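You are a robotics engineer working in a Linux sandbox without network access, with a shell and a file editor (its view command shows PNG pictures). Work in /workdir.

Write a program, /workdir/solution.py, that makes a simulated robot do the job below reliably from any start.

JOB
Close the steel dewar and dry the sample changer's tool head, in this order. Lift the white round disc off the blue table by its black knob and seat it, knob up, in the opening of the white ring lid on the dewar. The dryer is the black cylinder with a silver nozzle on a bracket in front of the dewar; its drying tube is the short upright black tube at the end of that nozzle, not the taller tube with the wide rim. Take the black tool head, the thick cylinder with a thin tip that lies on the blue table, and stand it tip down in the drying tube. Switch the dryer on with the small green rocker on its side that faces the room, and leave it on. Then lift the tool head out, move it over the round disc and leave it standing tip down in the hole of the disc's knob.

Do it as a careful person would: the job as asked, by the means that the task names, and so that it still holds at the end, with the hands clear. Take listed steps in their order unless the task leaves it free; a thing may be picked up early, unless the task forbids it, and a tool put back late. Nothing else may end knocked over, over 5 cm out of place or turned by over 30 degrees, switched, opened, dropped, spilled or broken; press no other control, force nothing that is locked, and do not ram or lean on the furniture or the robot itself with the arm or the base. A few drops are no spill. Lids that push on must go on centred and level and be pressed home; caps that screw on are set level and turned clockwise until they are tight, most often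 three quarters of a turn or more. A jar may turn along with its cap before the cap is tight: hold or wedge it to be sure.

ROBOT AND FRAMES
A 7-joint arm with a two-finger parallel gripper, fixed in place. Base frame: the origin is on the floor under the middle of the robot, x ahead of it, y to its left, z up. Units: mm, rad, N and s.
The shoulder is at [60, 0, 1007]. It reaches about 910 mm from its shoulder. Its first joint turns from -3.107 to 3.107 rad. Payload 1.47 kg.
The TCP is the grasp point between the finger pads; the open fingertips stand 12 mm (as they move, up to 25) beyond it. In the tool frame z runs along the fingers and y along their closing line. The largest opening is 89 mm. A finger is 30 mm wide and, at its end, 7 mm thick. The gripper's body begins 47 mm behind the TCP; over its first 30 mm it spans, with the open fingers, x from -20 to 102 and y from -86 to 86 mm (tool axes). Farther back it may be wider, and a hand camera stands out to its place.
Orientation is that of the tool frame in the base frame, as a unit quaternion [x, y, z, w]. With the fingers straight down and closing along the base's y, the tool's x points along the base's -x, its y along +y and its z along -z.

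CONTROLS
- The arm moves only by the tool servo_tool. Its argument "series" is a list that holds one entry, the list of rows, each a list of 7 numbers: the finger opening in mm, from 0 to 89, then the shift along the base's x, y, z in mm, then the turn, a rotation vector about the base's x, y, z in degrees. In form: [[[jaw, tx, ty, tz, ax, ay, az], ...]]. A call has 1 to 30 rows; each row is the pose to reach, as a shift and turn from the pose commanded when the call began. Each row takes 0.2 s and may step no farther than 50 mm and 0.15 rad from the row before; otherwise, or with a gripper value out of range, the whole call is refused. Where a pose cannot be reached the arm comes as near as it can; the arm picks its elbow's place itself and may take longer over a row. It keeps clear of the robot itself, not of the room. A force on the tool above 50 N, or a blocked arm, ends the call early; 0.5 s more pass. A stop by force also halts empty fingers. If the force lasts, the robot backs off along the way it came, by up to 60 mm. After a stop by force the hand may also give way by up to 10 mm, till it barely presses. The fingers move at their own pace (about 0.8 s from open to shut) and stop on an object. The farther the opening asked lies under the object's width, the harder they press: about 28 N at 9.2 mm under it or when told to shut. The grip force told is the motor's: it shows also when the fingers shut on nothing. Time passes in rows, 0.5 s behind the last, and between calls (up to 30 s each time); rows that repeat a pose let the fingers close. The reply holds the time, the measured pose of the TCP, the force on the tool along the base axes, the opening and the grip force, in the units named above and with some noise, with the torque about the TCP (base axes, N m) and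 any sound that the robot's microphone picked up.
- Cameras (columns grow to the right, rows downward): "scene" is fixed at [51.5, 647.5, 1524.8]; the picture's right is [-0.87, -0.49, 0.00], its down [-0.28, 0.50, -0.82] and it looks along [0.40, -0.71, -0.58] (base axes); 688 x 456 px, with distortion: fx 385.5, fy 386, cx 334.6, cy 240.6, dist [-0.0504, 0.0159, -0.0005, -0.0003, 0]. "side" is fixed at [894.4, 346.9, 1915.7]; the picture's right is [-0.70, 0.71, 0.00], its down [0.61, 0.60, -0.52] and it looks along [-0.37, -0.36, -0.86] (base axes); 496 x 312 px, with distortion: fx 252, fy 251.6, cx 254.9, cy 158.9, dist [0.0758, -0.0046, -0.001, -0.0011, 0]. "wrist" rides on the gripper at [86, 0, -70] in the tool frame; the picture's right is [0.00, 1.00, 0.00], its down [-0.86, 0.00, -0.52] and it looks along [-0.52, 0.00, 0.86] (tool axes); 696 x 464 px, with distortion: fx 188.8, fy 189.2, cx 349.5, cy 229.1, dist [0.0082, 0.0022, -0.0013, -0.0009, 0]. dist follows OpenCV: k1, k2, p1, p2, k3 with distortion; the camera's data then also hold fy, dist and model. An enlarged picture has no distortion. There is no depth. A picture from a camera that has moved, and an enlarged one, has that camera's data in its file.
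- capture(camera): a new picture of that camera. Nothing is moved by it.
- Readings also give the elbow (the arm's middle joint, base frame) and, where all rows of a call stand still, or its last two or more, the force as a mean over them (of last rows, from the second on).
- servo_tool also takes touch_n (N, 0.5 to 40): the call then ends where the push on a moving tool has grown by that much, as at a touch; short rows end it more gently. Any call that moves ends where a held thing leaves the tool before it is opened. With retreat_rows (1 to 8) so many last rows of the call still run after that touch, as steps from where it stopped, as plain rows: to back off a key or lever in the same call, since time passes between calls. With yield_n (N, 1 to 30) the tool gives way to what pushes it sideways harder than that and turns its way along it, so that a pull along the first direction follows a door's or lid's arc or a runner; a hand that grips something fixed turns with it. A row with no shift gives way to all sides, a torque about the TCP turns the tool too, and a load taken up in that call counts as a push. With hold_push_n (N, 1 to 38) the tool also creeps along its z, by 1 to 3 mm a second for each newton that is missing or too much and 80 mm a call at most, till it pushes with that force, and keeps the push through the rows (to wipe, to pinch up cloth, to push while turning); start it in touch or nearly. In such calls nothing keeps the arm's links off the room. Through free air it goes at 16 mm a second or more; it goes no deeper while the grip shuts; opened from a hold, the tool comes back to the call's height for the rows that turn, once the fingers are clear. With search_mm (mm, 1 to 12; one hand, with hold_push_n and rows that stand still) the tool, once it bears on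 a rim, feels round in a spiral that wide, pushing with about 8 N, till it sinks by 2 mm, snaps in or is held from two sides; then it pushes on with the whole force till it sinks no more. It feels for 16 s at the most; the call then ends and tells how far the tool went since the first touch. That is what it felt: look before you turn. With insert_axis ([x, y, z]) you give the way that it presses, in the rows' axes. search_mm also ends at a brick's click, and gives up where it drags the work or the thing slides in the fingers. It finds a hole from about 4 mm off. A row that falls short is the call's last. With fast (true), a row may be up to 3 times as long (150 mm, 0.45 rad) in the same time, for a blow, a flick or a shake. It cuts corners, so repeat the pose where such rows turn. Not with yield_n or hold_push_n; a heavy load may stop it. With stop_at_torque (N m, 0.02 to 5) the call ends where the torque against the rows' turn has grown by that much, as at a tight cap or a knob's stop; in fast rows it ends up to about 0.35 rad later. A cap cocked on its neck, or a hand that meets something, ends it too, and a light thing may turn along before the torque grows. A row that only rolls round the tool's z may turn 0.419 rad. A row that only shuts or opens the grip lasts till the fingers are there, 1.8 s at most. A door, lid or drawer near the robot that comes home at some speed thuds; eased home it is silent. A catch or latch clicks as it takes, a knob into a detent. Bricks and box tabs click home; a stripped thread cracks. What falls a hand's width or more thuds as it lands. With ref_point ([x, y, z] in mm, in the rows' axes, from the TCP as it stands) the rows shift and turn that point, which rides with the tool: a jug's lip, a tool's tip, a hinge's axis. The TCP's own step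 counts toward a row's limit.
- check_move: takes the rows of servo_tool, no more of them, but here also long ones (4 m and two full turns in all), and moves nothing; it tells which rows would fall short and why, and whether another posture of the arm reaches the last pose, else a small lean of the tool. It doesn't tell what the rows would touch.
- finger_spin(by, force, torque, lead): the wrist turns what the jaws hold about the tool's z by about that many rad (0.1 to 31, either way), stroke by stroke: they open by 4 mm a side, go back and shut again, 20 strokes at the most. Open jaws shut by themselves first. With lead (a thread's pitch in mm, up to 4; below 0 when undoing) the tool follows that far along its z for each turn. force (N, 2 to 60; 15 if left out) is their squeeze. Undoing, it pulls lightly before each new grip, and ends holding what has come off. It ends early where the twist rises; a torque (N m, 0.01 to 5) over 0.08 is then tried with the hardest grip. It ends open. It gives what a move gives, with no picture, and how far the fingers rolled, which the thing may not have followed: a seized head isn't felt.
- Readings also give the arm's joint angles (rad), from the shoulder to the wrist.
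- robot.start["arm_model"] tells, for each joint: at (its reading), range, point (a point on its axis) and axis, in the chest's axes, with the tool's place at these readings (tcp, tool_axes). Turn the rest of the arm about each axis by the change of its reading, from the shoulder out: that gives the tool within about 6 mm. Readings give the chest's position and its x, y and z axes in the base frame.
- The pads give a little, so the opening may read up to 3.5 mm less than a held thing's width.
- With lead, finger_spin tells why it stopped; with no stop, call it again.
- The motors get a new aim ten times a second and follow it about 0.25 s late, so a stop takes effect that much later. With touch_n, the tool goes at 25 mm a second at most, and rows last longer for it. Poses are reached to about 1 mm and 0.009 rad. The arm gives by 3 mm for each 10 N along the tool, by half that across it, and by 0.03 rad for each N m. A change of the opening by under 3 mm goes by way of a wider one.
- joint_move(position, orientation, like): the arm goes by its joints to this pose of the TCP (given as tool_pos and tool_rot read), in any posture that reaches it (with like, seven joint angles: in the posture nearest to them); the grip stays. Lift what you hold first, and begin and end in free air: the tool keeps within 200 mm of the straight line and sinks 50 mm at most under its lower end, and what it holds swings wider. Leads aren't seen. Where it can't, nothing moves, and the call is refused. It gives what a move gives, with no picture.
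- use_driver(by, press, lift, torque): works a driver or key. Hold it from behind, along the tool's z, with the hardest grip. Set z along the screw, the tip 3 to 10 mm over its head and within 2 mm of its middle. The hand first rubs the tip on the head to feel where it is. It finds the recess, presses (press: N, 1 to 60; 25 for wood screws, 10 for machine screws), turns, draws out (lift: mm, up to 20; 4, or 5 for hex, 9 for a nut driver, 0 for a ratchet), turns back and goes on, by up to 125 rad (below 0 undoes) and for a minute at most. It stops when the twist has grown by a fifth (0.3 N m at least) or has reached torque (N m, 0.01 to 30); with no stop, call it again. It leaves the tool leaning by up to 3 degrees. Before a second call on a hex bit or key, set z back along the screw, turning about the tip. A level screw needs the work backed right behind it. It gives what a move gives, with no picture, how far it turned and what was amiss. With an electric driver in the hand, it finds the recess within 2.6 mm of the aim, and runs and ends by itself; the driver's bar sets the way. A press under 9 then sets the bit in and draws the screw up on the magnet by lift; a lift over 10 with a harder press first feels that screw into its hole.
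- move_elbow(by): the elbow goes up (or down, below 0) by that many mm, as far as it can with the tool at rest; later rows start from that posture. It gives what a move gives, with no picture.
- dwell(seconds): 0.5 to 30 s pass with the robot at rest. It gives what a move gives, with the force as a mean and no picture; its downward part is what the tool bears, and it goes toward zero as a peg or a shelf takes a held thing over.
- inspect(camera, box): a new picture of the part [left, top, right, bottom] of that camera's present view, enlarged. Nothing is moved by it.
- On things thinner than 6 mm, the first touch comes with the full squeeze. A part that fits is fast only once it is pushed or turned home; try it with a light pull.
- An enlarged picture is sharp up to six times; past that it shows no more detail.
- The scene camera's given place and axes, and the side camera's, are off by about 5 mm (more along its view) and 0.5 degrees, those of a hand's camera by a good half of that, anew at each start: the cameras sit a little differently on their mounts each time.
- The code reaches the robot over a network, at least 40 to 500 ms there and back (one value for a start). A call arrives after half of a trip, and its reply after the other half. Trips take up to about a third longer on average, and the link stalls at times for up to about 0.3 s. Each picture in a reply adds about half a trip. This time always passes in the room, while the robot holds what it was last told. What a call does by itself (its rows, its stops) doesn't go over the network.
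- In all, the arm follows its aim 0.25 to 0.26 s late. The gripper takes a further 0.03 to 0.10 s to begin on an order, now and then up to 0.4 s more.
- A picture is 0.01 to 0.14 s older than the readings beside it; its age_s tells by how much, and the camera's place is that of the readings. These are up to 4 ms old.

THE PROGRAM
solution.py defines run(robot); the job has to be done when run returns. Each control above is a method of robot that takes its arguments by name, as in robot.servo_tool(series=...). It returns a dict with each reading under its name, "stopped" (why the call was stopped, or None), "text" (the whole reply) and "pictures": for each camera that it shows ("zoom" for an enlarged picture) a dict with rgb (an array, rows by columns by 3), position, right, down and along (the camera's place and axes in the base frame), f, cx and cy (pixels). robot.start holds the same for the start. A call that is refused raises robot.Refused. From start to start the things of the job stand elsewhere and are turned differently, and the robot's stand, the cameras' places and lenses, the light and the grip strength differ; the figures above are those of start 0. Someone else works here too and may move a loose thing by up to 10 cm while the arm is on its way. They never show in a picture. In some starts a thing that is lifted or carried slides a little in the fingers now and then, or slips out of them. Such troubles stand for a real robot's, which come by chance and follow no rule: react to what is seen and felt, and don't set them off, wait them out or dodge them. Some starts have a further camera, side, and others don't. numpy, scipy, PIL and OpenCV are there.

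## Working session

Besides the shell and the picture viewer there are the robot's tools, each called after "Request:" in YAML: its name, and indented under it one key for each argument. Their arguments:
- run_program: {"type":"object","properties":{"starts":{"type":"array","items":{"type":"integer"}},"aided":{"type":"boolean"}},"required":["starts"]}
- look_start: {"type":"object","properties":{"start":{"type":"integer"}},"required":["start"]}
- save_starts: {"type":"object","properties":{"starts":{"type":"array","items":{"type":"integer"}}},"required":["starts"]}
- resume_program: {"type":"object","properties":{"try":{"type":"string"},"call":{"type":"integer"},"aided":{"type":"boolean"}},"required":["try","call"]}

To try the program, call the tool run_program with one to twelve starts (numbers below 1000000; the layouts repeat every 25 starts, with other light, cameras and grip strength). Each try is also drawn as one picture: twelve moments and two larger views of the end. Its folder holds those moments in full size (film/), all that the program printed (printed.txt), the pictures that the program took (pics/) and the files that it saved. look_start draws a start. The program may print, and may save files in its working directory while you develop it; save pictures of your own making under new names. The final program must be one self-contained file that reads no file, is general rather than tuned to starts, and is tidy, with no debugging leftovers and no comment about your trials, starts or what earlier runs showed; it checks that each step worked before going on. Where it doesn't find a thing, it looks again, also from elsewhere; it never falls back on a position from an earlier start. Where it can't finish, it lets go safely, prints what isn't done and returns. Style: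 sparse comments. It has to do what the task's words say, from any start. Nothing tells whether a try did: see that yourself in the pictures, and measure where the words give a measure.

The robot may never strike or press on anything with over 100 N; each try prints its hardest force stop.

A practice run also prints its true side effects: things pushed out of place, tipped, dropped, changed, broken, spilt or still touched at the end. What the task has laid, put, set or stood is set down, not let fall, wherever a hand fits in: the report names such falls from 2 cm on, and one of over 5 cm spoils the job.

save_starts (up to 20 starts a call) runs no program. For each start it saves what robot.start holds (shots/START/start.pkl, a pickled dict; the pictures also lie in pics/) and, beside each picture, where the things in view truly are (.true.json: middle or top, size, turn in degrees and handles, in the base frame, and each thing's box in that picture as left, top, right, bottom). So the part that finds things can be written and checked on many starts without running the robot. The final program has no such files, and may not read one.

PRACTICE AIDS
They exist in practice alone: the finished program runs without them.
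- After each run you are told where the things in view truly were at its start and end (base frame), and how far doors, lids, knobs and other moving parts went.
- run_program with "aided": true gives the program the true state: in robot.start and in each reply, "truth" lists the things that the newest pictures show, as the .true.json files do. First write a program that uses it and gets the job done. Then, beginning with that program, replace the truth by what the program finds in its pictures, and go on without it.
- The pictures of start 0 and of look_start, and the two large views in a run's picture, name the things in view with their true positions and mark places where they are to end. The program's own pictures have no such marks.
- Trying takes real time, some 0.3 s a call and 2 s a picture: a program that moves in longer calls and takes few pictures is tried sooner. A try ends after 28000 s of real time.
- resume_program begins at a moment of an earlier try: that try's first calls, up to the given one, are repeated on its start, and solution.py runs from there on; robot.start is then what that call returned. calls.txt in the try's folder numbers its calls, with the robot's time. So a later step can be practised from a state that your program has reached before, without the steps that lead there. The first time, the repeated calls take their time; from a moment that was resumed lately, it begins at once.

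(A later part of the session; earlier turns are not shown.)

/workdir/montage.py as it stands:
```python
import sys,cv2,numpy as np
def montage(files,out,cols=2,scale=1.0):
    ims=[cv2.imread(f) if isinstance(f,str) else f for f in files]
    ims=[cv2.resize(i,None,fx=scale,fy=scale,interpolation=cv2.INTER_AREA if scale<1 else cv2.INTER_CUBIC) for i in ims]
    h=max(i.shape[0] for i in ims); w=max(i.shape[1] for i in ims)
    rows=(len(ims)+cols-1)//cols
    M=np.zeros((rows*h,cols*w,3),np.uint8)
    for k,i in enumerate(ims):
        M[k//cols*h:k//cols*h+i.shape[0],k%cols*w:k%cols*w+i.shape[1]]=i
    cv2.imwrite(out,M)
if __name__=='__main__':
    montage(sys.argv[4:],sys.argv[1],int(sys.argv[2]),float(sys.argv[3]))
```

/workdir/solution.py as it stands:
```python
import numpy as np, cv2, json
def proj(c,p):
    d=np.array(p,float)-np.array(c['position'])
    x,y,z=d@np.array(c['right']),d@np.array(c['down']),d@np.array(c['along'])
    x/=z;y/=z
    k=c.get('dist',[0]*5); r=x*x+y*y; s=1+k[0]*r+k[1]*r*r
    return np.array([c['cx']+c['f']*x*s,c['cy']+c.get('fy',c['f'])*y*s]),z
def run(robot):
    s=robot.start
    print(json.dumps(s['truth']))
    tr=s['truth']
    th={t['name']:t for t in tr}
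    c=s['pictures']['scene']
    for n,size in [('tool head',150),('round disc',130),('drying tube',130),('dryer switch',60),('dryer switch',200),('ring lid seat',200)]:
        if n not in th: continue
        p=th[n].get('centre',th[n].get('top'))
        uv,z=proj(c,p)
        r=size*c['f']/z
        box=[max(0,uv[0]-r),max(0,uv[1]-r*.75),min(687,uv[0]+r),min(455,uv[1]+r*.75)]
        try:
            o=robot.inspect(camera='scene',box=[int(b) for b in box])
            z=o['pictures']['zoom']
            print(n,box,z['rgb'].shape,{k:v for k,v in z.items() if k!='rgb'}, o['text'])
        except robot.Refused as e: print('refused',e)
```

Request:
run_program:
  starts: [2,15,8]
  aided: true

```text
start 2: the program ran to its end; ended at 4 s after 6 calls; force stops 0; side effects: none; picture: runs/003_start2/film.png
truly, at the start (base frame, mm): round disc middle [288.0, 515.0, 815.0], turned -36.0 degrees; ring lid seat top [528.0, 291.0, 1008.0], turned -45.0 degrees; tool head middle [56.0, 724.0, 825.0], turned -45.0 degrees; drying tube top [628.0, -154.0, 882.0], turned -45.0 degrees; dryer switch middle [491.0, -71.0, 863.0], turned to 12.0 degrees (shut 12.0, open -12.0); disc port top [288.0, 515.0, 786.0], turned -36.0 degrees; ring lid middle [528.0, 291.0, 1005.0], turned -45.0 degrees
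truly, at the end (base frame, mm): round disc middle [288.0, 515.0, 815.0], turned -36.0 degrees; ring lid seat top [528.0, 291.0, 1008.0], turned -45.0 degrees; tool head middle [56.0, 724.0, 825.0], turned -45.0 degrees; drying tube top [628.0, -154.0, 882.0], turned -45.0 degrees; dryer switch middle [491.0, -71.0, 863.0], turned to 12.0 degrees (shut 12.0, open -12.0); disc port top [288.0, 515.0, 786.0], turned -36.0 degrees; ring lid middle [528.0, 291.0, 1005.0], turned -45.0 degrees
truly, parts that move: dryer switch turns from 12 (shut) to -12 (open) degrees: 12 at the start, 12 to 12 on the way, 12 at the end
at64(616.7519630501514), 455] (452, 688, 3) {'position': array([ 399.1,  498.5, 1523.7]), 'right': array([-0.8335,  0.5525,  0.    ]), 'down': array([ 0.485 ,  0.7317, -0.479 ]), 'along': array([-0.2646, -0.3993, -0.8778]), 'f': 1257.4, 'cx': -497.9, 'cy': -437.7, 'age_s': 0.082} 3.98 times; it has an f, cx and cy of its own
round disc [np.float64(320.20294323504805), np.float64(337.14915175203157), np.float64(447.4805115273437), np.float64(432.6073279712533)] (452, 688, 3) {'position': array([ 399.1,  498.5, 1523.7]), 'right': array([-0.8335,  0.5525,  0.    ]), 'down': array([ 0.485 ,  0.7317, -0.479 ]), 'along': array([-0.2646, -0.3993, -0.8778]), 'f': 1444.6, 'cx': 114.6, 'cy': -443.2, 'age_s': 0.051} 4.58 times; it has an f, cx and cy of its own
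drying tube [np.float64(57.8577431677489), np.float64(176.36158378740797), np.float64(165.39899870515993), np.float64(257.0175254404662)] (452, 688, 3) {'position': array([ 399.1,  498.5, 1523.7]), 'right': array([-0.8335,  0.5525,  0.    ]), 'down': array([ 0.485 ,  0.7317, -0.479 ]), 'along': array([-0.2646, -0.3993, -0.8778]), 'f': 1711.6, 'cx': 1586.2, 'cy': 360.0, 'age_s': 0.094} 5.42 times; it has an f, cx and cy of its own
dryer switch [np.float64(154.5333783502582), np.float64(200.25532392999247), np.float64(202.91361173776068), np.float64(236.54049897061935)] (452, 688, 3) {'position': array([ 399.1,  498.5, 1523.7]), 'right': array([-0.8335,  0.5525,  0.    ]), 'down': array([ 0.485 ,  0.7317, -0.479 ]), 'along': array([-0.2646, -0.3993, -0.8778]), 'f': 3905.7, 'cx': 2305.7, 'cy': 508.9, 'age_s': 0.057} 12.37 times; it has an f, cx and cy of its own
dryer switch [np.float64(98.08977273150529), np.float64(157.9226197159278), np.float64(259.3572173565136), np.float64(278.87320318468403)] (452, 688, 3) {'position': array([ 399.1,  498.5, 1523.7]), 'right': array([-0.8335,  0.5525,  0.    ]), 'down': array([ 0.485 ,  0.7317, -0.479 ]), 'along': array([-0.2646, -0.3993, -0.8778]), 'f': 1151.2, 'cx': 924.9, 'cy': 312.1, 'age_s': 0.036} 3.65 times; it has an f, cx and cy of its own
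ring lid seat [np.float64(70.74300074788947), np.float64(244.23849647131595), np.float64(322.5831057341819), np.float64(433.1185752110353)] (452, 688, 3) {'position': array([ 399.1,  498.5, 1523.7]), 'right': array([-0.8335,  0.5525,  0.    ]), 'down': array([ 0.485 ,  0.7317, -0.479 ]), 'along': array([-0.2646, -0.3993, -0.8778]), 'f': 727.2, 'cx': 674.8, 'cy': -8.0, 'age_s': 0.055} 2.30 times; it has an f, cx and cy of its own

start 15: the program ran to its end; ended at 4 s after 6 calls; force stops 0; side effects: none; picture: runs/003_start15/film.png
truly, at the start (base frame, mm): round disc middle [219.0, 515.0, 815.0], turned -140.0 degrees; ring lid seat top [493.0, 255.0, 1008.0], turned -45.0 degrees; tool head middle [21.0, 689.0, 825.0], turned -45.0 degrees; drying tube top [593.0, -190.0, 882.0], turned -45.0 degrees; dryer switch middle [456.0, -106.0, 863.0], turned to 12.0 degrees (shut 12.0, open -12.0); disc port top [219.0, 515.0, 786.0], turned -140.0 degrees; ring lid middle [493.0, 255.0, 1005.0], turned -45.0 degrees
truly, at the end (base frame, mm): round disc middle [219.0, 515.0, 815.0], turned -140.0 degrees; ring lid seat top [493.0, 255.0, 1008.0], turned -45.0 degrees; tool head middle [21.0, 689.0, 825.0], turned -45.0 degrees; drying tube top [593.0, -190.0, 882.0], turned -45.0 degrees; dryer switch middle [456.0, -106.0, 863.0], turned to 12.0 degrees (shut 12.0, open -12.0); disc port top [219.0, 515.0, 786.0], turned -140.0 degrees; ring lid middle [493.0, 255.0, 1005.0], turned -45.0 degrees
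truly, parts that move: dryer switch turns from 12 (shut) to -12 (open) degrees: 12 at the start, 12 to 12 on the way, 12 at the end
4(202.0343409928971), np.float64(185.3578562237927), np.float64(267.7929918600203)] (452, 688, 3) {'position': array([ 400.8, -497. , 1365.1]), 'right': array([ 0.9668, -0.2557,  0.    ]), 'down': array([-0.1208, -0.4567, -0.8814]), 'along': array([ 0.2253,  0.8521, -0.4723]), 'f': 2351.3, 'cx': 1685.5, 'cy': 267.8, 'age_s': 0.041} 6.82 times; it has an f, cx and cy of its own
round disc [np.float64(155.59354438615466), np.float64(223.64245680869644), np.float64(238.5345671627118), np.float64(285.8482238911143)] (452, 688, 3) {'position': array([ 400.8, -497. , 1365.1]), 'right': array([ 0.9668, -0.2557,  0.    ]), 'down': array([-0.1208, -0.4567, -0.8814]), 'along': array([ 0.2253,  0.8521, -0.4723]), 'f': 2483.2, 'cx': 1348.4, 'cy': 128.0, 'age_s': 0.024} 7.20 times; it has an f, cx and cy of its own
drying tube [np.float64(319.02375246348606), np.float64(345.26974381513634), np.float64(487.2469852223728), 455] (452, 688, 3) {'position': array([ 400.8, -497. , 1365.1]), 'right': array([ 0.9668, -0.2557,  0.    ]), 'down': array([-0.1208, -0.4567, -0.8814]), 'along': array([ 0.2253,  0.8521, -0.4723]), 'f': 1354.7, 'cx': 67.7, 'cy': -411.9, 'age_s': 0.025} 3.93 times; it has an f, cx and cy of its own
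dryer switch [np.float64(271.7643178190288), np.float64(364.9849567775246), np.float64(342.786258996532), np.float64(418.25141266065197)] (452, 688, 3) {'position': array([ 400.8, -497. , 1365.1]), 'right': array([ 0.9668, -0.2557,  0.    ]), 'down': array([-0.1208, -0.4567, -0.8814]), 'along': array([ 0.2253,  0.8521, -0.4723]), 'f': 2801.4, 'cx': 575.4, 'cy': -1008.5, 'age_s': 0.026} 8.12 times; it has an f, cx and cy of its own
dryer switch [np.float64(188.90538644527504), np.float64(302.84075824720924), np.float64(425.6451903702858), 455] (452, 688, 3) {'position': array([ 400.8, -497. , 1365.1]), 'right': array([ 0.9668, -0.2557,  0.    ]), 'down': array([-0.1208, -0.4567, -0.8814]), 'along': array([ 0.2253,  0.8521, -0.4723]), 'f': 977.5, 'cx': 425.9, 'cy': -172.5, 'age_s': 0.026} 2.83 times; it has an f, cx and cy of its own
ring lid seat [np.float64(208.6994419559073), np.float64(161.7338774962555), np.float64(374.8742271630125), np.float64(286.3649664015844)] (452, 688, 3) {'position': array([ 400.8, -497. , 1365.1]), 'right': array([ 0.9668, -0.2557,  0.    ]), 'down': array([-0.1208, -0.4567, -0.8814]), 'along': array([ 0.2253,  0.8521, -0.4723]), 'f': 1239.0, 'cx': 502.1, 'cy': 287.9, 'age_s': 0.047} 3.59 times; it has an f, cx and cy of its own

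start 8: the program ran to its end; ended at 1 s after 4 calls; force stops 0; side effects: none; picture: runs/003_start8/film.png
truly, at the start (base frame, mm): round disc middle [478.0, 50.0, 815.0], turned 24.0 degrees; ring lid seat top [479.0, -318.0, 1008.0], turned -90.0 degrees; tool head middle [452.0, 322.0, 825.0], turned -90.0 degrees; drying tube top [235.0, -704.0, 882.0], turned -90.0 degrees; disc port top [478.0, 50.0, 786.0], turned 24.0 degrees
truly, at the end (base frame, mm): round disc middle [478.0, 50.0, 815.0], turned 24.0 degrees; ring lid seat top [479.0, -318.0, 1008.0], turned -90.0 degrees; tool head middle [452.0, 322.0, 825.0], turned -90.0 degrees; drying tube top [235.0, -704.0, 882.0], turned -90.0 degrees; disc port top [478.0, 50.0, 786.0], turned 24.0 degrees
[{"name": "round disc", "centre": [478.0, 50.0, 815.0], "size": [190.0, 190.0, 31.0], "yaw": 24.0, "tilt": 0, "foot_top_z": [800.0, 831.0]}, {"name": "ring lid seat", "top": [479.0, -318.0, 1008.0], "size": [192.0, 192.0], "yaw": -90.0}, {"name": "tool head", "centre": [452.0, 322.0, 825.0], "size": [66.0, 57.0, 185.0], "yaw": -90.0, "tilt": 83, "foot_top_z": [776.0, 873.0]}, {"name": "drying tube", "top": [235.0, -704.0, 882.0], "size": [29.0, 29.0], "yaw": -90.0}, {"name": "disc port", "top": [478.0, 50.0, 786.0], "size": [21.0, 21.0], "yaw": 24.0}]
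tool head [np.float64(289.5235357134385), np.float64(353.60236038231176), np.float64(415.3108678109867), np.float64(447.9428594554729)] (452, 688, 3) {'position': array([ 401.3,  497.8, 1524.4]), 'right': array([-0.868 , -0.4965,  0.    ]), 'down': array([-0.3397,  0.5939, -0.7293]), 'along': array([ 0.3621, -0.633 , -0.6842]), 'f': 1160.0, 'cx': 261.6, 'cy': -515.7, 'age_s': 0.023} 4.55 times; it has an f, cx and cy of its own
round disc [np.float64(342.5589945485767), np.float64(281.2284236659002), np.float64(425.7875128819802), np.float64(343.64981241595285)] (452, 688, 3) {'position': array([ 401.3,  497.8, 1524.4]), 'right': array([-0.868 , -0.4965,  0.    ]), 'down': array([-0.3397,  0.5939, -0.7293]), 'along': array([ 0.3621, -0.633 , -0.6842]), 'f': 1821.4, 'cx': -10.0, 'cy': -288.8, 'age_s': 0.039} 7.14 times; it has an f, cx and cy of its own
drying tube [np.float64(468.04910275179384), np.float64(177.3288468546934), np.float64(526.2043320406269), np.float64(220.9452688213182)] (452, 688, 3) {'position': array([ 401.3,  497.8, 1524.4]), 'right': array([-0.868 , -0.4965,  0.    ]), 'down': array([-0.3397,  0.5939, -0.7293]), 'along': array([ 0.3621, -0.633 , -0.6842]), 'f': 2598.4, 'cx': -1346.8, 'cy': 664.0, 'age_s': 0.031} 10.19 times; it has an f, cx and cy of its own
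ring lid seat [np.float64(372.9295726811813), np.float64(160.09872660123375), np.float64(486.5333524348605), np.float64(245.30156141649314)] (452, 688, 3) {'position': array([ 401.3,  497.8, 1524.4]), 'right': array([-0.868 , -0.4965,  0.    ]), 'down': array([-0.3397,  0.5939, -0.7293]), 'along': array([ 0.3621, -0.633 , -0.6842]), 'f': 1332.2, 'cx': -157.6, 'cy': 428.7, 'age_s': 0.023} 5.22 times; it has an f, cx and cy of its own
```

```bash
cd /workdir && ls runs/003_start2 runs/003_start2/pics runs/003_start15/pics; python3 montage.py v/m1.png 3 0.9 runs/003_start2/pics/*zoom.png;  python3 montage.py v/m2.png 3 0.9 runs/003_start15/pics/*zoom.png; python3 montage.py v/m3.png 2 1 runs/003_start8/pics/*zoom.png
```

```text
runs/003_start15/pics:
000_scene.json
000_scene.png
000_side.json
000_side.png
000_wrist.json
000_wrist.png
001_zoom.json
001_zoom.png
002_zoom.json
002_zoom.png
003_zoom.json
003_zoom.png
004_zoom.json
004_zoom.png
005_zoom.json
005_zoom.png
006_zoom.json
006_zoom.png

runs/003_start2:
calls.txt
film
film.png
pics
printed.txt
solution.py

runs/003_start2/pics:
000_scene.json
000_scene.png
000_side.json
000_side.png
000_wrist.json
000_wrist.png
001_zoom.json
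001_zoom.png
002_zoom.json
002_zoom.png
003_zoom.json
003_zoom.png
004_zoom.json
004_zoom.png
005_zoom.json
005_zoom.png
006_zoom.json
006_zoom.png
```

View /workdir/v/m1.png

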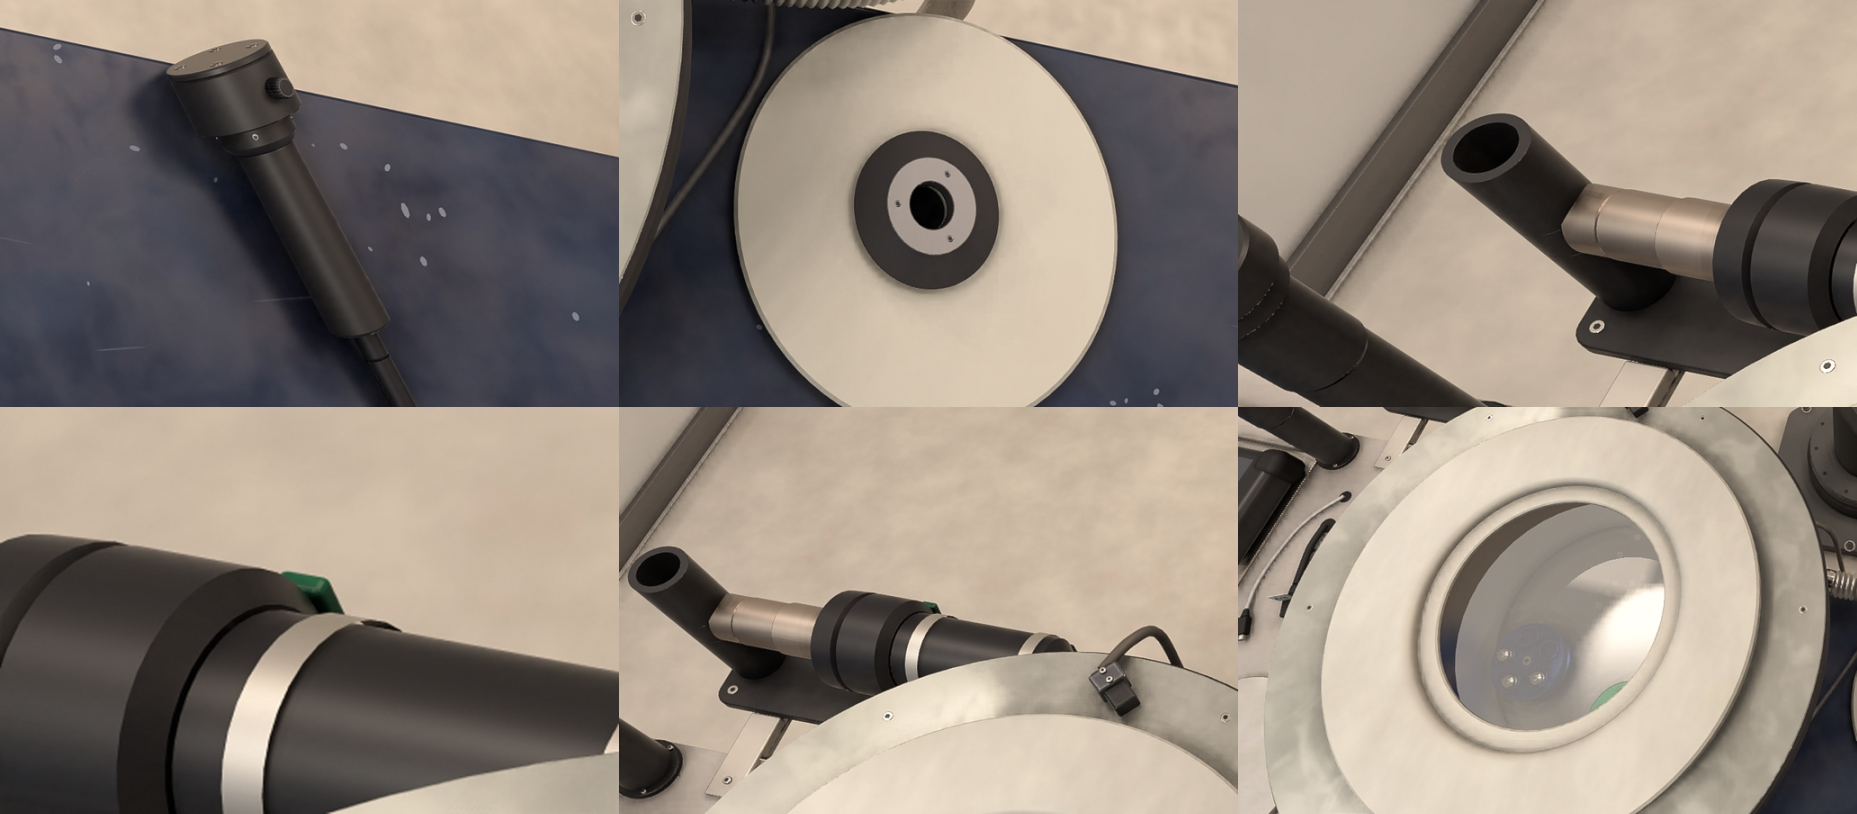

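View /workdir/v/m2.png

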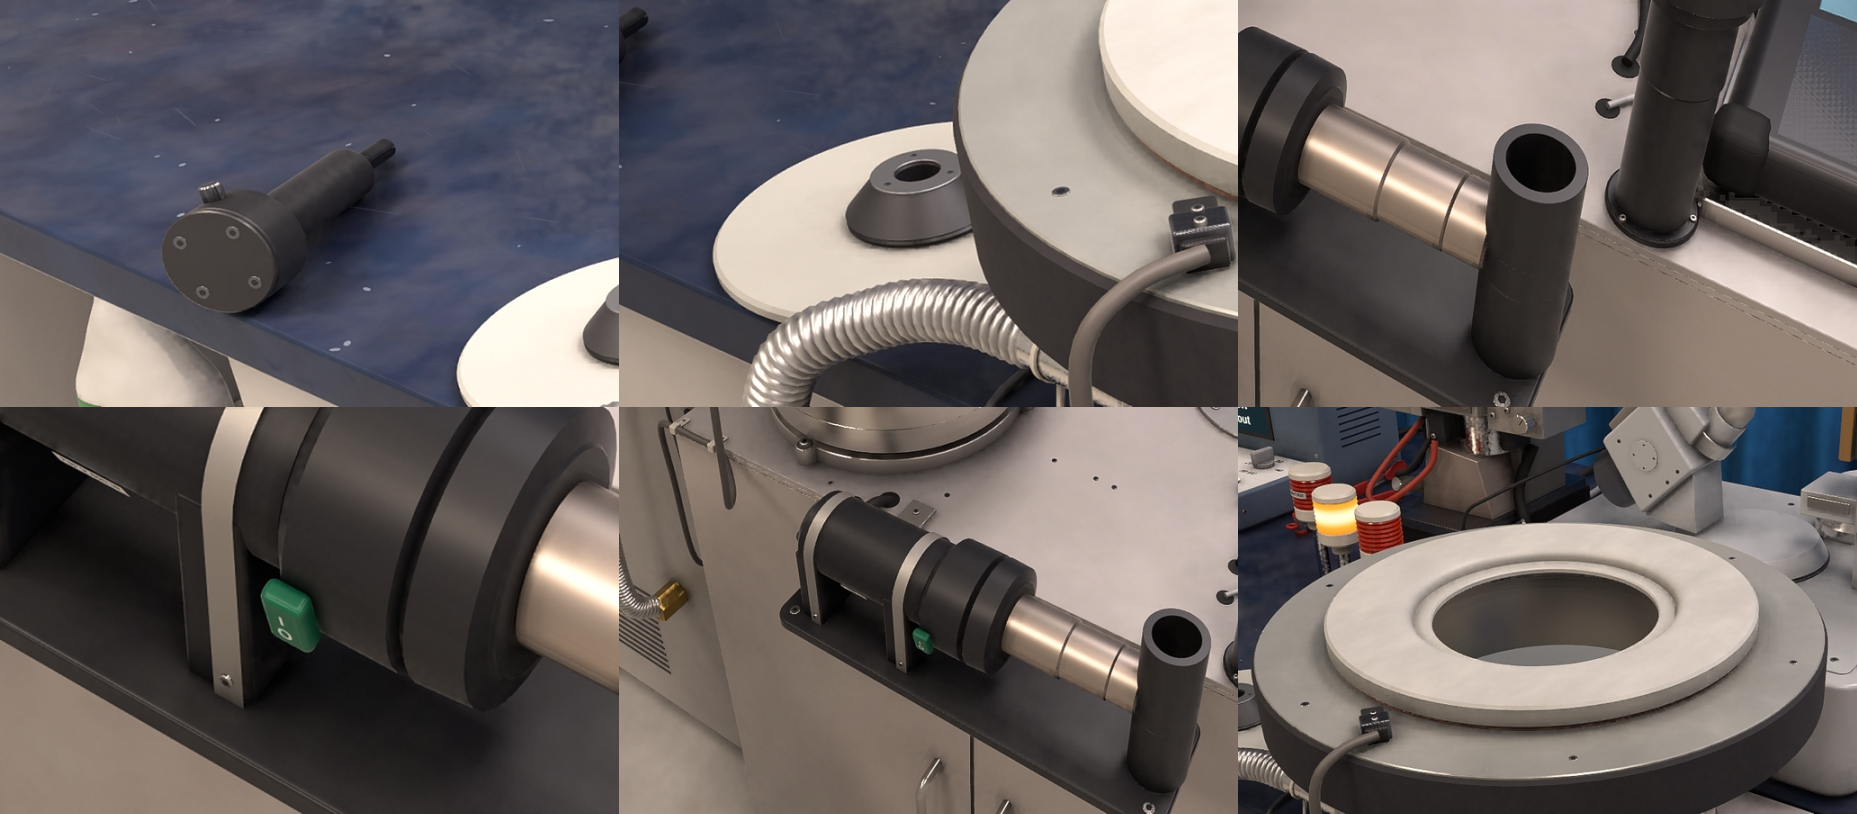

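View /workdir/v/m3.png

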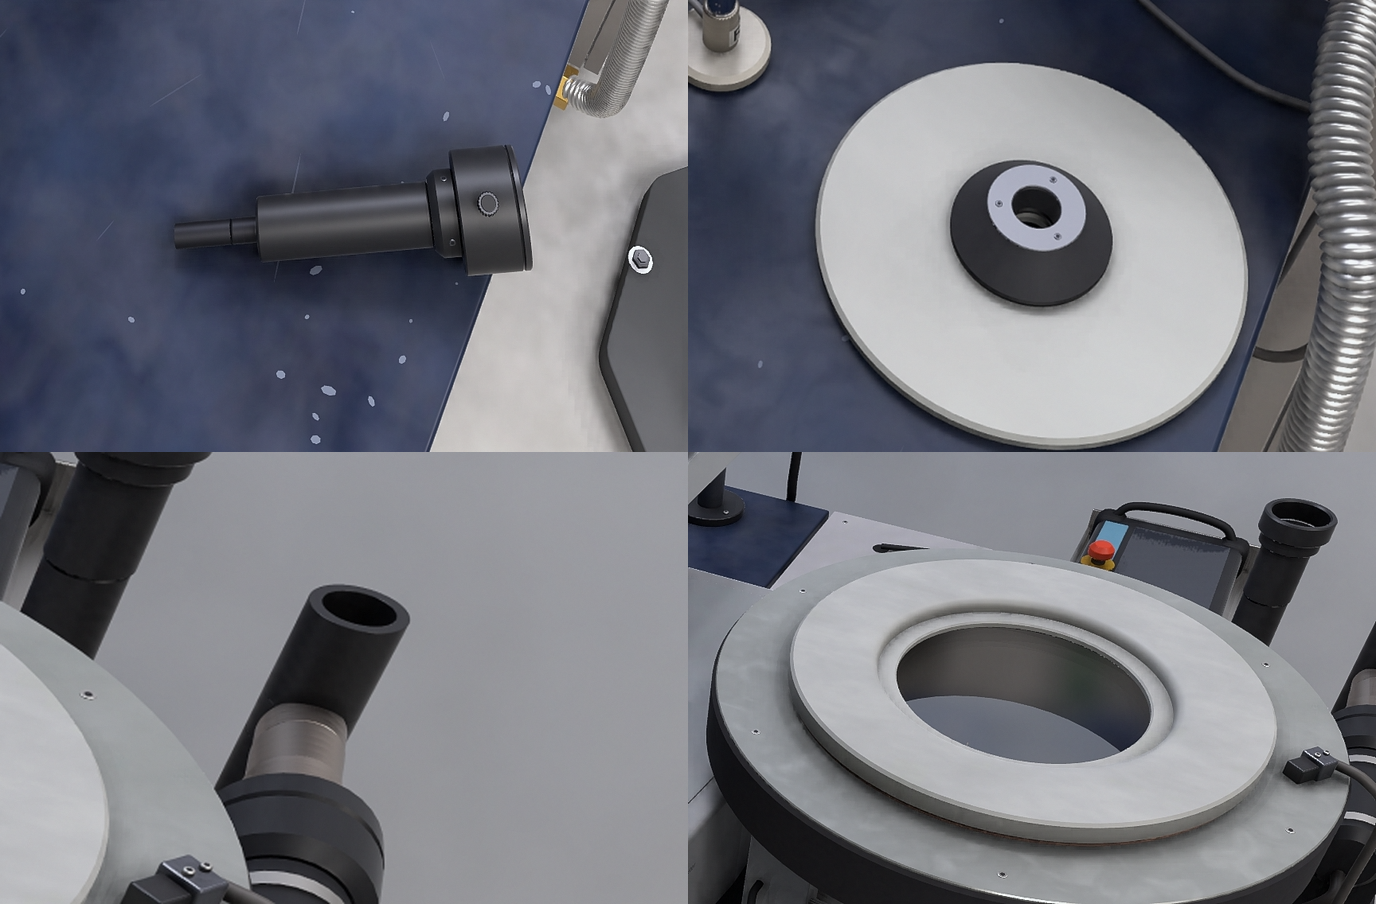

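```bash
cd /workdir && cat > kin.py <<'E'
import numpy as np, pickle
from scipy.spatial.transform import Rotation as Rot
def rv(v): return Rot.from_rotvec(v).as_matrix()
class Arm:
    def __init__(s,start):
        m=start['arm_model']
        s.at=np.array(m['at']); s.lim=np.array(m['range'])
        C=np.array(start['chest axes']).T; o=np.array(start['chest position'])
        s.pt=np.array(m['point'])@C.T+o; s.ax=np.array(m['axis'])@C.T
        s.ax/=np.linalg.norm(s.ax,axis=1)[:,None]
        s.tcp=C@np.array(m['tcp'])+o; s.R=Rot.from_matrix(C@np.array(m['tool_axes']).T).as_matrix()
    def fk(s,q):
        R=np.eye(3); t=np.zeros(3); P=[];A=[]
        for i in range(7):
            P.append(R@s.pt[i]+t); A.append(R@s.ax[i])
            k=s.ax[i]; th=q[i]-s.at[i]
            K=np.array([[0,-k[2],k[1]],[k[2],0,-k[0]],[-k[1],k[0],0]])
            Ri=np.eye(3)+np.sin(th)*K+(1-np.cos(th))*K@K
            t=R@(s.pt[i]-Ri@s.pt[i])+t; R=R@Ri
        return R@s.tcp+t,R@s.R,np.array(P),np.array(A)
    def ik(s,p,R,q0,iters=60):
        q=np.array(q0,float)
        for _ in range(iters):
            pp,RR,P,A=s.fk(q)
            e=np.r_[(p-pp)/300,Rot.from_matrix(R@RR.T).as_rotvec()]
            if np.abs(e).max()<3e-4: return q,True
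            J=np.vstack([np.cross(A,pp-P).T/300,A.T])
            dq=J.T@np.linalg.solve(J@J.T+2e-3*np.eye(6),e)
            dq*=min(1,0.3/np.abs(dq).max())
            q=np.clip(q+dq,s.lim[:,0],s.lim[:,1])
        return q,False
if __name__=='__main__':
    for i in [0,2,19]:
        st=pickle.load(open(f'shots/{i}/start.pkl','rb')); a=Arm(st)
        p,R,P,A=a.fk(np.zeros(7)); print(np.round(p,1),np.round(R,2),np.round(P,1),np.round(A,2),st['joint angles'],sep='\n')
    for i in range(40):
        st=pickle.load(open(f'shots/{i}/start.pkl','rb')); print(i,st['joint angles'],st['pictures']['wrist']['f'],st['pictures']['wrist']['rgb'].shape,st['pictures']['scene']['f'],st['pictures']['scene']['rgb'].shape, np.round(st['pictures']['wrist']['position']-st['tool_pos'],1),np.round(st['pictures']['wrist']['along'],3),st['pictures']['side']['position'])
E
python3 kin.py
```

```text
[ -41.2    0.  1889.4]
[[-1. -0. -0.]
 [ 0. -1.  0.]
 [-0.  0.  1.]]
[[  59.8   -0.  1007.1]
 [  59.8   -0.  1007.1]
 [  59.8   -0.  1300.1]
 [ 112.3   -0.  1300.1]
 [  34.8    0.  1642.6]
 [  34.8    0.  1642.6]
 [ -41.2    0.  1739.6]]
[[ 0.  0.  1.]
 [ 0.  1.  0.]
 [ 0. -0.  1.]
 [ 0.  1. -0.]
 [ 0.  0.  1.]
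 [ 0.  1.  0.]
 [-0.  0.  1.]]
[-0.955, -0.202, -0.084, 1.398, -0.017, 1.946, 2.098]
[-4.1300e+01 -2.0000e-01  1.8893e+03]
[[-1.  0.  0.]
 [-0. -1. -0.]
 [ 0. -0.  1.]]
[[ 5.9800e+01  0.0000e+00  1.0070e+03]
 [ 5.9800e+01  0.0000e+00  1.0070e+03]
 [ 5.9800e+01 -0.0000e+00  1.3000e+03]
 [ 1.1230e+02 -0.0000e+00  1.3000e+03]
 [ 3.4800e+01 -1.0000e-01  1.6425e+03]
 [ 3.4800e+01 -1.0000e-01  1.6425e+03]
 [-4.1300e+01 -1.0000e-01  1.7395e+03]]
[[ 0.  0.  1.]
 [-0.  1.  0.]
 [ 0. -0.  1.]
 [-0.  1.  0.]
 [ 0. -0.  1.]
 [-0.  1.  0.]
 [ 0. -0.  1.]]
[-1.894, -0.721, 1.03, 1.457, 0.674, 2.007, 2.468]
[ -40.9    0.  1889.4]
[[-1. -0.  0.]
 [ 0. -1.  0.]
 [ 0.  0.  1.]]
[[  60.    -0.  1007.1]
 [  60.    -0.  1007.1]
 [  60.    -0.  1300.1]
 [ 112.5    0.  1300.1]
 [  35.     0.  1642.6]
 [  35.     0.  1642.6]
 [ -40.9    0.  1739.6]]
[[ 0.  0.  1.]
 [ 0.  1.  0.]
 [ 0.  0.  1.]
 [ 0.  1.  0.]
 [-0.  0.  1.]
 [ 0.  1. -0.]
 [ 0.  0.  1.]]
[-0.661, -0.267, 0.096, 1.454, 0.028, 1.953, 2.583]
0 [-0.955, -0.202, -0.084, 1.398, -0.017, 1.946, 2.098] 188.8 (464, 696, 3) 385.5 (456, 688, 3) [-86.5   0.   70.3] [ 0.518  0.    -0.856] [ 894.4  346.9 1915.7]
1 [-0.372, -0.185, -0.386, 1.471, -0.072, 1.841, 2.372] 188.8 (464, 696, 3) 311.2 (456, 688, 3) [-86.2   0.4  70.7] [ 0.519  0.    -0.855] [ 559.9  607.7 1901.3]
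2 [-1.894, -0.721, 1.03, 1.457, 0.674, 2.007, 2.468] 188.8 (464, 696, 3) 315.7 (456, 688, 3) [-86.5  -0.1  70.5] [ 0.517  0.    -0.856] [-209.4  907.2 1726. ]
3 [1.176, -0.356, -0.387, 1.243, -0.168, 2.224, -2.433] 188.8 (464, 696, 3) 255.0 (456, 688, 3) [-86.6   0.2  70.2] [ 0.517  0.002 -0.856] [-380.   875.4 1678.7]
4 [1.571, -0.578, -0.73, 1.58, -0.408, 1.981, -2.386] 188.8 (464, 696, 3) 289.7 (456, 688, 3) [-86.   -0.3  70.2] [ 0.518  0.001 -0.855] [-209.4  804.1 1872.3]
5 [1.138, -0.318, 0.086, 1.382, 0.03, 2.073, -1.909] 188.8 (464, 696, 3) 267.7 (456, 688, 3) [-86.    0.2  70.3] [ 0.518 -0.    -0.855] [-499.2  701.3 1675.7]
6 [1.021, -0.426, -0.239, 1.459, -0.113, 2.094, -2.398] 188.8 (464, 696, 3) 255.0 (456, 688, 3) [-85.8   0.3  70.3] [ 0.517  0.001 -0.856] [ 520.7  962.6 1819.8]
7 [0.801, -0.267, -0.091, 1.564, -0.024, 1.843, -2.435] 188.8 (464, 696, 3) 255.0 (456, 688, 3) [-86.4  -0.2  70.3] [ 0.516 -0.002 -0.856] [1204.9  332.  2144.8]
8 [-1.566, -0.253, 0.0, 1.312, 0.0, 2.082, 1.576] 188.8 (464, 696, 3) 255.0 (456, 688, 3) [-86.1  -0.8  70.5] [ 0.516 -0.001 -0.856] [ 426.1  649.4 1710. ]
9 [1.41, -0.206, 0.007, 1.513, 0.002, 1.834, -1.724] 188.8 (464, 696, 3) 278.4 (456, 688, 3) [-86.6  -0.3  70. ] [ 0.517  0.    -0.856] [ 550.9  878.5 1838.9]
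10 [-0.888, -0.314, -0.016, 1.307, -0.005, 2.149, 2.236] 188.8 (464, 696, 3) 255.0 (456, 688, 3) [-85.9   0.4  70.5] [ 0.517  0.001 -0.856] [  57.5  531.5 1869.3]
11 [1.546, -0.609, -0.81, 1.435, -0.501, 2.096, -2.573] 188.8 (464, 696, 3) 310.2 (456, 688, 3) [-86.1   0.1  70.2] [ 0.518  0.    -0.856] [ 936.8  261.3 1918.2]
12 [-0.949, -0.197, -0.086, 1.384, -0.017, 1.955, 2.101] 188.8 (464, 696, 3) 350.4 (456, 688, 3) [-85.9   0.5  70.2] [ 0.518  0.001 -0.856] [ 234.1  896.2 2057.2]
13 [-0.941, -0.206, 0.0, 1.429, 0.0, 1.918, 2.201] 188.8 (464, 696, 3) 336.1 (456, 688, 3) [-86.   -0.1  70.5] [ 0.518 -0.001 -0.856] [ 374.8 1107.5 1836. ]
14 [-1.74, -0.648, 0.796, 1.384, 0.548, 2.168, 2.416] 188.8 (464, 696, 3) 255.0 (456, 688, 3) [-86.4  -0.2  70.5] [ 0.516 -0.001 -0.856] [ -74.6  940.7 1768.9]
15 [1.452, -0.649, -0.545, 1.484, -0.396, 2.194, -2.379] 188.8 (464, 696, 3) 344.9 (456, 688, 3) [-86.4  -0.1  70.7] [ 0.516  0.002 -0.856] [ 526.9 1008.9 2156.6]
16 [1.229, -0.557, -0.422, 1.566, -0.25, 2.079, -2.402] 188.8 (464, 696, 3) 255.0 (456, 688, 3) [-86.    0.3  70.7] [ 0.517 -0.    -0.856] [ 398.2  905.8 1917.8]
17 [-0.559, -0.25, -0.113, 1.438, -0.03, 1.951, 2.463] 188.8 (464, 696, 3) 347.3 (456, 688, 3) [-85.8   0.6  70.6] [ 0.517 -0.001 -0.856] [1072.    18.2 1865.2]
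18 [1.03, -0.457, -0.25, 1.52, -0.124, 2.063, -2.395] 188.8 (464, 696, 3) 255.0 (456, 688, 3) [-86.3  -0.2  70.3] [ 0.518 -0.    -0.856] [-474.7  865.3 1585.8]
19 [-0.661, -0.267, 0.096, 1.454, 0.028, 1.953, 2.583] 188.8 (464, 696, 3) 325.9 (456, 688, 3) [-86.1   0.4  70.6] [ 0.517  0.    -0.856] [ 205.6  588.8 1840.1]
20 [0.719, -0.182, 0.0, 1.265, 0.0, 2.058, -2.421] 188.8 (464, 696, 3) 255.0 (456, 688, 3) [-86.3  -0.6  70.2] [ 0.517 -0.    -0.856] [ 693.7  793.3 1874.8]
21 [1.164, -0.426, -0.496, 1.258, -0.257, 2.246, -2.597] 188.8 (464, 696, 3) 318.2 (456, 688, 3) [-86.2  -0.3  70.6] [ 0.518  0.002 -0.855] [ 838.   524.8 1812.4]
22 [1.07, -0.405, -0.323, 1.368, -0.15, 2.155, -2.454] 188.8 (464, 696, 3) 295.3 (456, 688, 3) [-86.3   0.3  70.4] [ 0.518  0.    -0.855] [-231.7  763.4 1829. ]
23 [-1.635, -0.604, 0.593, 1.307, 0.442, 2.304, 2.321] 188.8 (464, 696, 3) 344.6 (456, 688, 3) [-86.7  -0.4  70.7] [ 0.517  0.001 -0.856] [-254.1 -844.  1939.5]
24 [1.377, -0.393, -0.702, 1.484, -0.269, 1.951, -2.529] 188.8 (464, 696, 3) 355.7 (456, 688, 3) [-86.9   0.2  70.2] [ 0.518  0.    -0.855] [ 125.1  797.6 1678.7]
25 [-0.696, -0.372, 0.164, 1.351, 0.072, 2.155, 2.637] 188.8 (464, 696, 3) 345.9 (456, 688, 3) [-86.2   0.4  70.3] [ 0.518  0.    -0.855] [ 169.6  795.2 1610.5]
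26 [0.977, -0.393, -0.222, 1.396, -0.099, 2.128, -2.421] 188.8 (464, 696, 3) 255.0 (456, 688, 3) [-86.8   0.6  70.3] [ 0.518 -0.001 -0.856] [1089.8   73.7 1888.6]
27 [1.168, -0.164, -0.03, 1.318, -0.005, 1.986, -2.007] 188.8 (464, 696, 3) 306.1 (456, 688, 3) [-86.    0.4  70.4] [ 0.518  0.001 -0.856] [ 670.4  758.8 1864.2]
28 [1.347, -0.161, 0.016, 1.545, 0.002, 1.758, -1.778] 188.8 (464, 696, 3) 255.0 (456, 688, 3) [-86.9  -0.5  70.4] [ 0.519 -0.    -0.855] [ 588.4  796.3 1893.9]
29 [0.827, -0.229, -0.157, 1.607, -0.037, 1.759, -2.475] 188.8 (464, 696, 3) 345.6 (456, 688, 3) [-86.8   0.4  70.2] [ 0.516  0.003 -0.856] [-678.1  975.8 1879.5]
30 [1.419, -0.675, -0.588, 1.339, -0.497, 2.327, -2.559] 188.8 (464, 696, 3) 255.0 (456, 688, 3) [-86.4  -0.2  70.3] [ 0.517  0.002 -0.856] [ 714.6  829.5 1853.2]
31 [0.965, -0.12, 0.14, 1.213, 0.019, 2.047, -2.028] 188.8 (464, 696, 3) 255.5 (456, 688, 3) [-86.   -0.8  70.6] [ 0.517  0.001 -0.856] [ 502.2  953.  1833.6]
32 [-0.632, -0.339, 0.049, 1.311, 0.019, 2.169, 2.567] 188.8 (464, 696, 3) 255.0 (456, 688, 3) [-86.8   0.4  70.2] [ 0.516  0.001 -0.857] [ 997.9  -22.2 1914.5]
33 [-1.208, -0.284, -0.079, 1.321, -0.026, 2.103, 1.845] 188.8 (464, 696, 3) 324.0 (456, 688, 3) [-85.9  -0.2  70.7] [ 0.516  0.001 -0.857] [ 475.9  673.4 1663.9]
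34 [1.566, -0.642, -0.757, 1.541, -0.482, 2.047, -2.461] 188.8 (464, 696, 3) 270.3 (456, 688, 3) [-86.2   0.   70.1] [ 0.517  0.    -0.856] [-301.9  938.7 1612.1]
35 [0.677, -0.122, -0.002, 1.504, 0.0, 1.758, -2.466] 188.8 (464, 696, 3) 342.3 (456, 688, 3) [-86.4   0.5  70.5] [ 0.519  0.    -0.855] [1122.5   99.6 1856.8]
36 [1.566, -0.812, -0.56, 1.41, -0.586, 2.368, -2.426] 188.8 (464, 696, 3) 281.6 (456, 688, 3) [-86.1  -0.1  70.2] [ 0.517  0.    -0.856] [ 799.7  462.2 1906.9]
37 [-0.92, -0.232, -0.021, 1.421, -0.005, 1.953, 2.199] 188.8 (464, 696, 3) 255.0 (456, 688, 3) [-86.1   0.4  70.4] [ 0.518  0.    -0.855] [1124.9  -34.3 1864.6]
38 [-0.593, -0.367, -0.026, 1.627, -0.01, 1.881, 2.52] 188.8 (464, 696, 3) 286.7 (456, 688, 3) [-86.   -0.5  70.4] [ 0.517  0.    -0.856] [  47.3  665.5 1741.1]
39 [1.265, -0.501, -0.469, 1.407, -0.267, 2.171, -2.447] 188.8 (464, 696, 3) 324.6 (456, 688, 3) [-86.3  -0.2  70.4] [ 0.517 -0.001 -0.856] [-350.2  695.1 1789.7]
```

```bash
cd /workdir && cat > lib0.py <<'E'
import numpy as np, cv2, json, pickle
from scipy.spatial.transform import Rotation as Rot
def rv(v): return Rot.from_rotvec(v).as_matrix()
def rotvec(R): return Rot.from_matrix(R).as_rotvec()
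class Arm:
    def __init__(s,start):
        m=start['arm_model']
        s.at=np.array(m['at']); s.lim=np.array(m['range'])
        C=np.array(start['chest axes']).T; o=np.array(start['chest position'])
        s.pt=np.array(m['point'])@C.T+o; s.ax=np.array(m['axis'])@C.T
        s.ax/=np.linalg.norm(s.ax,axis=1)[:,None]
        s.tcp=C@np.array(m['tcp'])+o; s.R=Rot.from_matrix(C@np.array(m['tool_axes']).T).as_matrix()
    def fk(s,q):
        R=np.eye(3); t=np.zeros(3); P=[];A=[]
        for i in range(7):
            P.append(R@s.pt[i]+t); A.append(R@s.ax[i])
            k=s.ax[i]; th=q[i]-s.at[i]
            K=np.array([[0,-k[2],k[1]],[k[2],0,-k[0]],[-k[1],k[0],0]])
            Ri=np.eye(3)+np.sin(th)*K+(1-np.cos(th))*K@K
            t=R@(s.pt[i]-Ri@s.pt[i])+t; R=R@Ri
        return R@s.tcp+t,R@s.R,np.array(P),np.array(A)
    def ik(s,p,R,q0,iters=60):
        q=np.array(q0,float)
        for _ in range(iters):
            pp,RR,P,A=s.fk(q)
            e=np.r_[(p-pp)/300,Rot.from_matrix(R@RR.T).as_rotvec()]
            if np.abs(e).max()<3e-4: return q,True
            J=np.vstack([np.cross(A,pp-P).T/300,A.T])
            dq=J.T@np.linalg.solve(J@J.T+2e-3*np.eye(6),e)
            dq*=min(1,0.3/np.abs(dq).max())
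            q=np.clip(q+dq,s.lim[:,0],s.lim[:,1])
        return q,False
def ori(az,tilt,far=True,roll=0):
    az,t=np.radians([az,tilt])
    z=np.array([np.sin(t)*np.cos(az),np.sin(t)*np.sin(az),-np.cos(t)])
    x=np.array([np.cos(t)*np.cos(az),np.cos(t)*np.sin(az),np.sin(t)])*(1 if far else -1)
    return np.c_[x,np.cross(z,x),z]@rv([0,0,np.radians(roll)])
def proj(c,p):
    d=np.array(p,float)-np.array(c['position'])
    x,y,z=d@np.array(c['right']),d@np.array(c['down']),d@np.array(c['along'])
    x/=z;y/=z
    k=c.get('dist',[0]*5); r=x*x+y*y; s=1+k[0]*r+k[1]*r*r
    return np.array([c['cx']+c['f']*x*s,c['cy']+c.get('fy',c['f'])*y*s]),z
CAM=np.array([86.,0,-70])
class Bot:
    def __init__(s,robot):
        s.r=robot; s.o=robot.start; s.jaw=89; s.log=[]
        s.arm=Arm(robot.start) if 'arm_model' in robot.start else None
    @property
    def p(s): return np.array(s.o['tool_pos'])
    @property
    def R(s): return Rot.from_quat(s.o['tool_rot']).as_matrix()
    def say(s,tag):
        o=s.o; print(tag,'t',o['t'],'p',o['tool_pos'],'F',o['ft_force'],'T',o['ft_torque'],'open',o['opening'],o['gripper_force'],'q',o['joint angles'],'stop',o['stopped'],list(o.get('pictures',{})))
    def go(s,p,R=None,jaw=None,step=40,turn=7,**kw):
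        if jaw is not None: s.jaw=jaw
        R=s.R if R is None else R
        while True:
            d=np.array(p)-s.p; w=np.degrees(rotvec(R@s.R.T))
            n=max(1,int(np.ceil(max(np.linalg.norm(d)/step,np.linalg.norm(w)/turn))))
            rows=[[s.jaw,*(d*k/n),*(w*k/n)] for k in range(1,min(n,30)+1)]
            s.o=s.r.servo_tool(series=[np.array(rows,float).tolist()],**kw)
            if n<=30 or s.o['stopped']: break
        s.say('go err %s %.2f'%(np.round(p-s.p,1),np.degrees(np.linalg.norm(rotvec(R@s.R.T)))))
        return s.o
    def grip(s,jaw,n=1):
        s.jaw=jaw
        s.o=s.r.servo_tool(series=[[[jaw,0,0,0,0,0,0]]*n]); s.say('grip')
    def jm(s,p,R,like=None):
        if like is None:
            az=np.arctan2(p[1],p[0]-60); best=None
            for j7 in (0,2.5,-2.5):
                q,ok=s.arm.ik(np.array(p),R,[az,0.3,0,1.2,0,1.3,j7])
                c=abs(q[2])+abs(q[4])*.3+100*(not ok)
                if best is None or c<best[0]: best=(c,q)
            like=best[1]; print('like',np.round(like,2),best[0])
        s.o=s.r.joint_move(position=[float(v) for v in p],orientation=Rot.from_matrix(R).as_quat().tolist(),like=[float(v) for v in like]); s.say('jm')
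    def zoom(s,p,size,cam='wrist',c=None):
        if c is None: c=s.r.capture(camera=cam)['pictures'][cam]
        uv,z=proj(c,p); r=size*c['f']/z; h,w=c['rgb'].shape[:2]
        box=[max(0,uv[0]-r),max(0,uv[1]-r*.66),min(w-1,uv[0]+r),min(h-1,uv[1]+r*.66)]
        o=s.r.inspect(camera=cam,box=[int(b) for b in box]); print('zoom',o['text'][-60:])
        return o['pictures']['zoom']
def view(target,R,dist,up=0):
    a=np.radians(31.2-up); d=R@np.array([-np.sin(a),0,np.cos(a)])
    return np.array(target)-dist*d-R@CAM
E
cat > main.py <<'E'
def run(robot):
    b=Bot(robot)
    th={t['name']:t for t in robot.start['truth']}
    D=np.array(th['ring lid seat']['top']); K=np.array(th['round disc']['centre']); H=np.array(th['tool head']['centre']); T=np.array(th['drying tube']['top'])
    S=np.array([D[0]-282,D[1]-230,863])
    azof=lambda p:np.degrees(np.arctan2(p[1],p[0]-60))
    def look(t,az,tilt,dist,sizes,up=0,jm=False):
        R=ori(az,tilt); p=view(t,R,dist,up)
        if jm: b.jm(p,R)
        else: b.go(p,R)
        print(b.o['text'])
        c=b.o['pictures'].get('wrist') if 'pictures' in b.o else None
        if c is None: c=robot.capture(camera='wrist')['pictures']['wrist']
        for z in sizes: b.zoom(t,z,c=c)
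    look(D,azof(D),45,330,[260,130],jm=True)
    look(T+[0,0,50],azof(T),35,330,[100])
    look(T+[0,0,50],azof(T),31,220,[60])
    look(T+[0,0,50],-40,80,260,[140])
    look(S,-40,80,260,[60])
    look(S,-40,60,400,[])
    look(D,azof(D),45,330,[])
    b.go([350,170,1150],ori(15,45))
    look(K,azof(K),31,260,[160])
    look(K,azof(K),75,220,[60])
    look(H,0,31,260,[160])
    look(H,60,75,240,[140])
E
cat lib0.py main.py > solution.py
```

```text
(no output)
```

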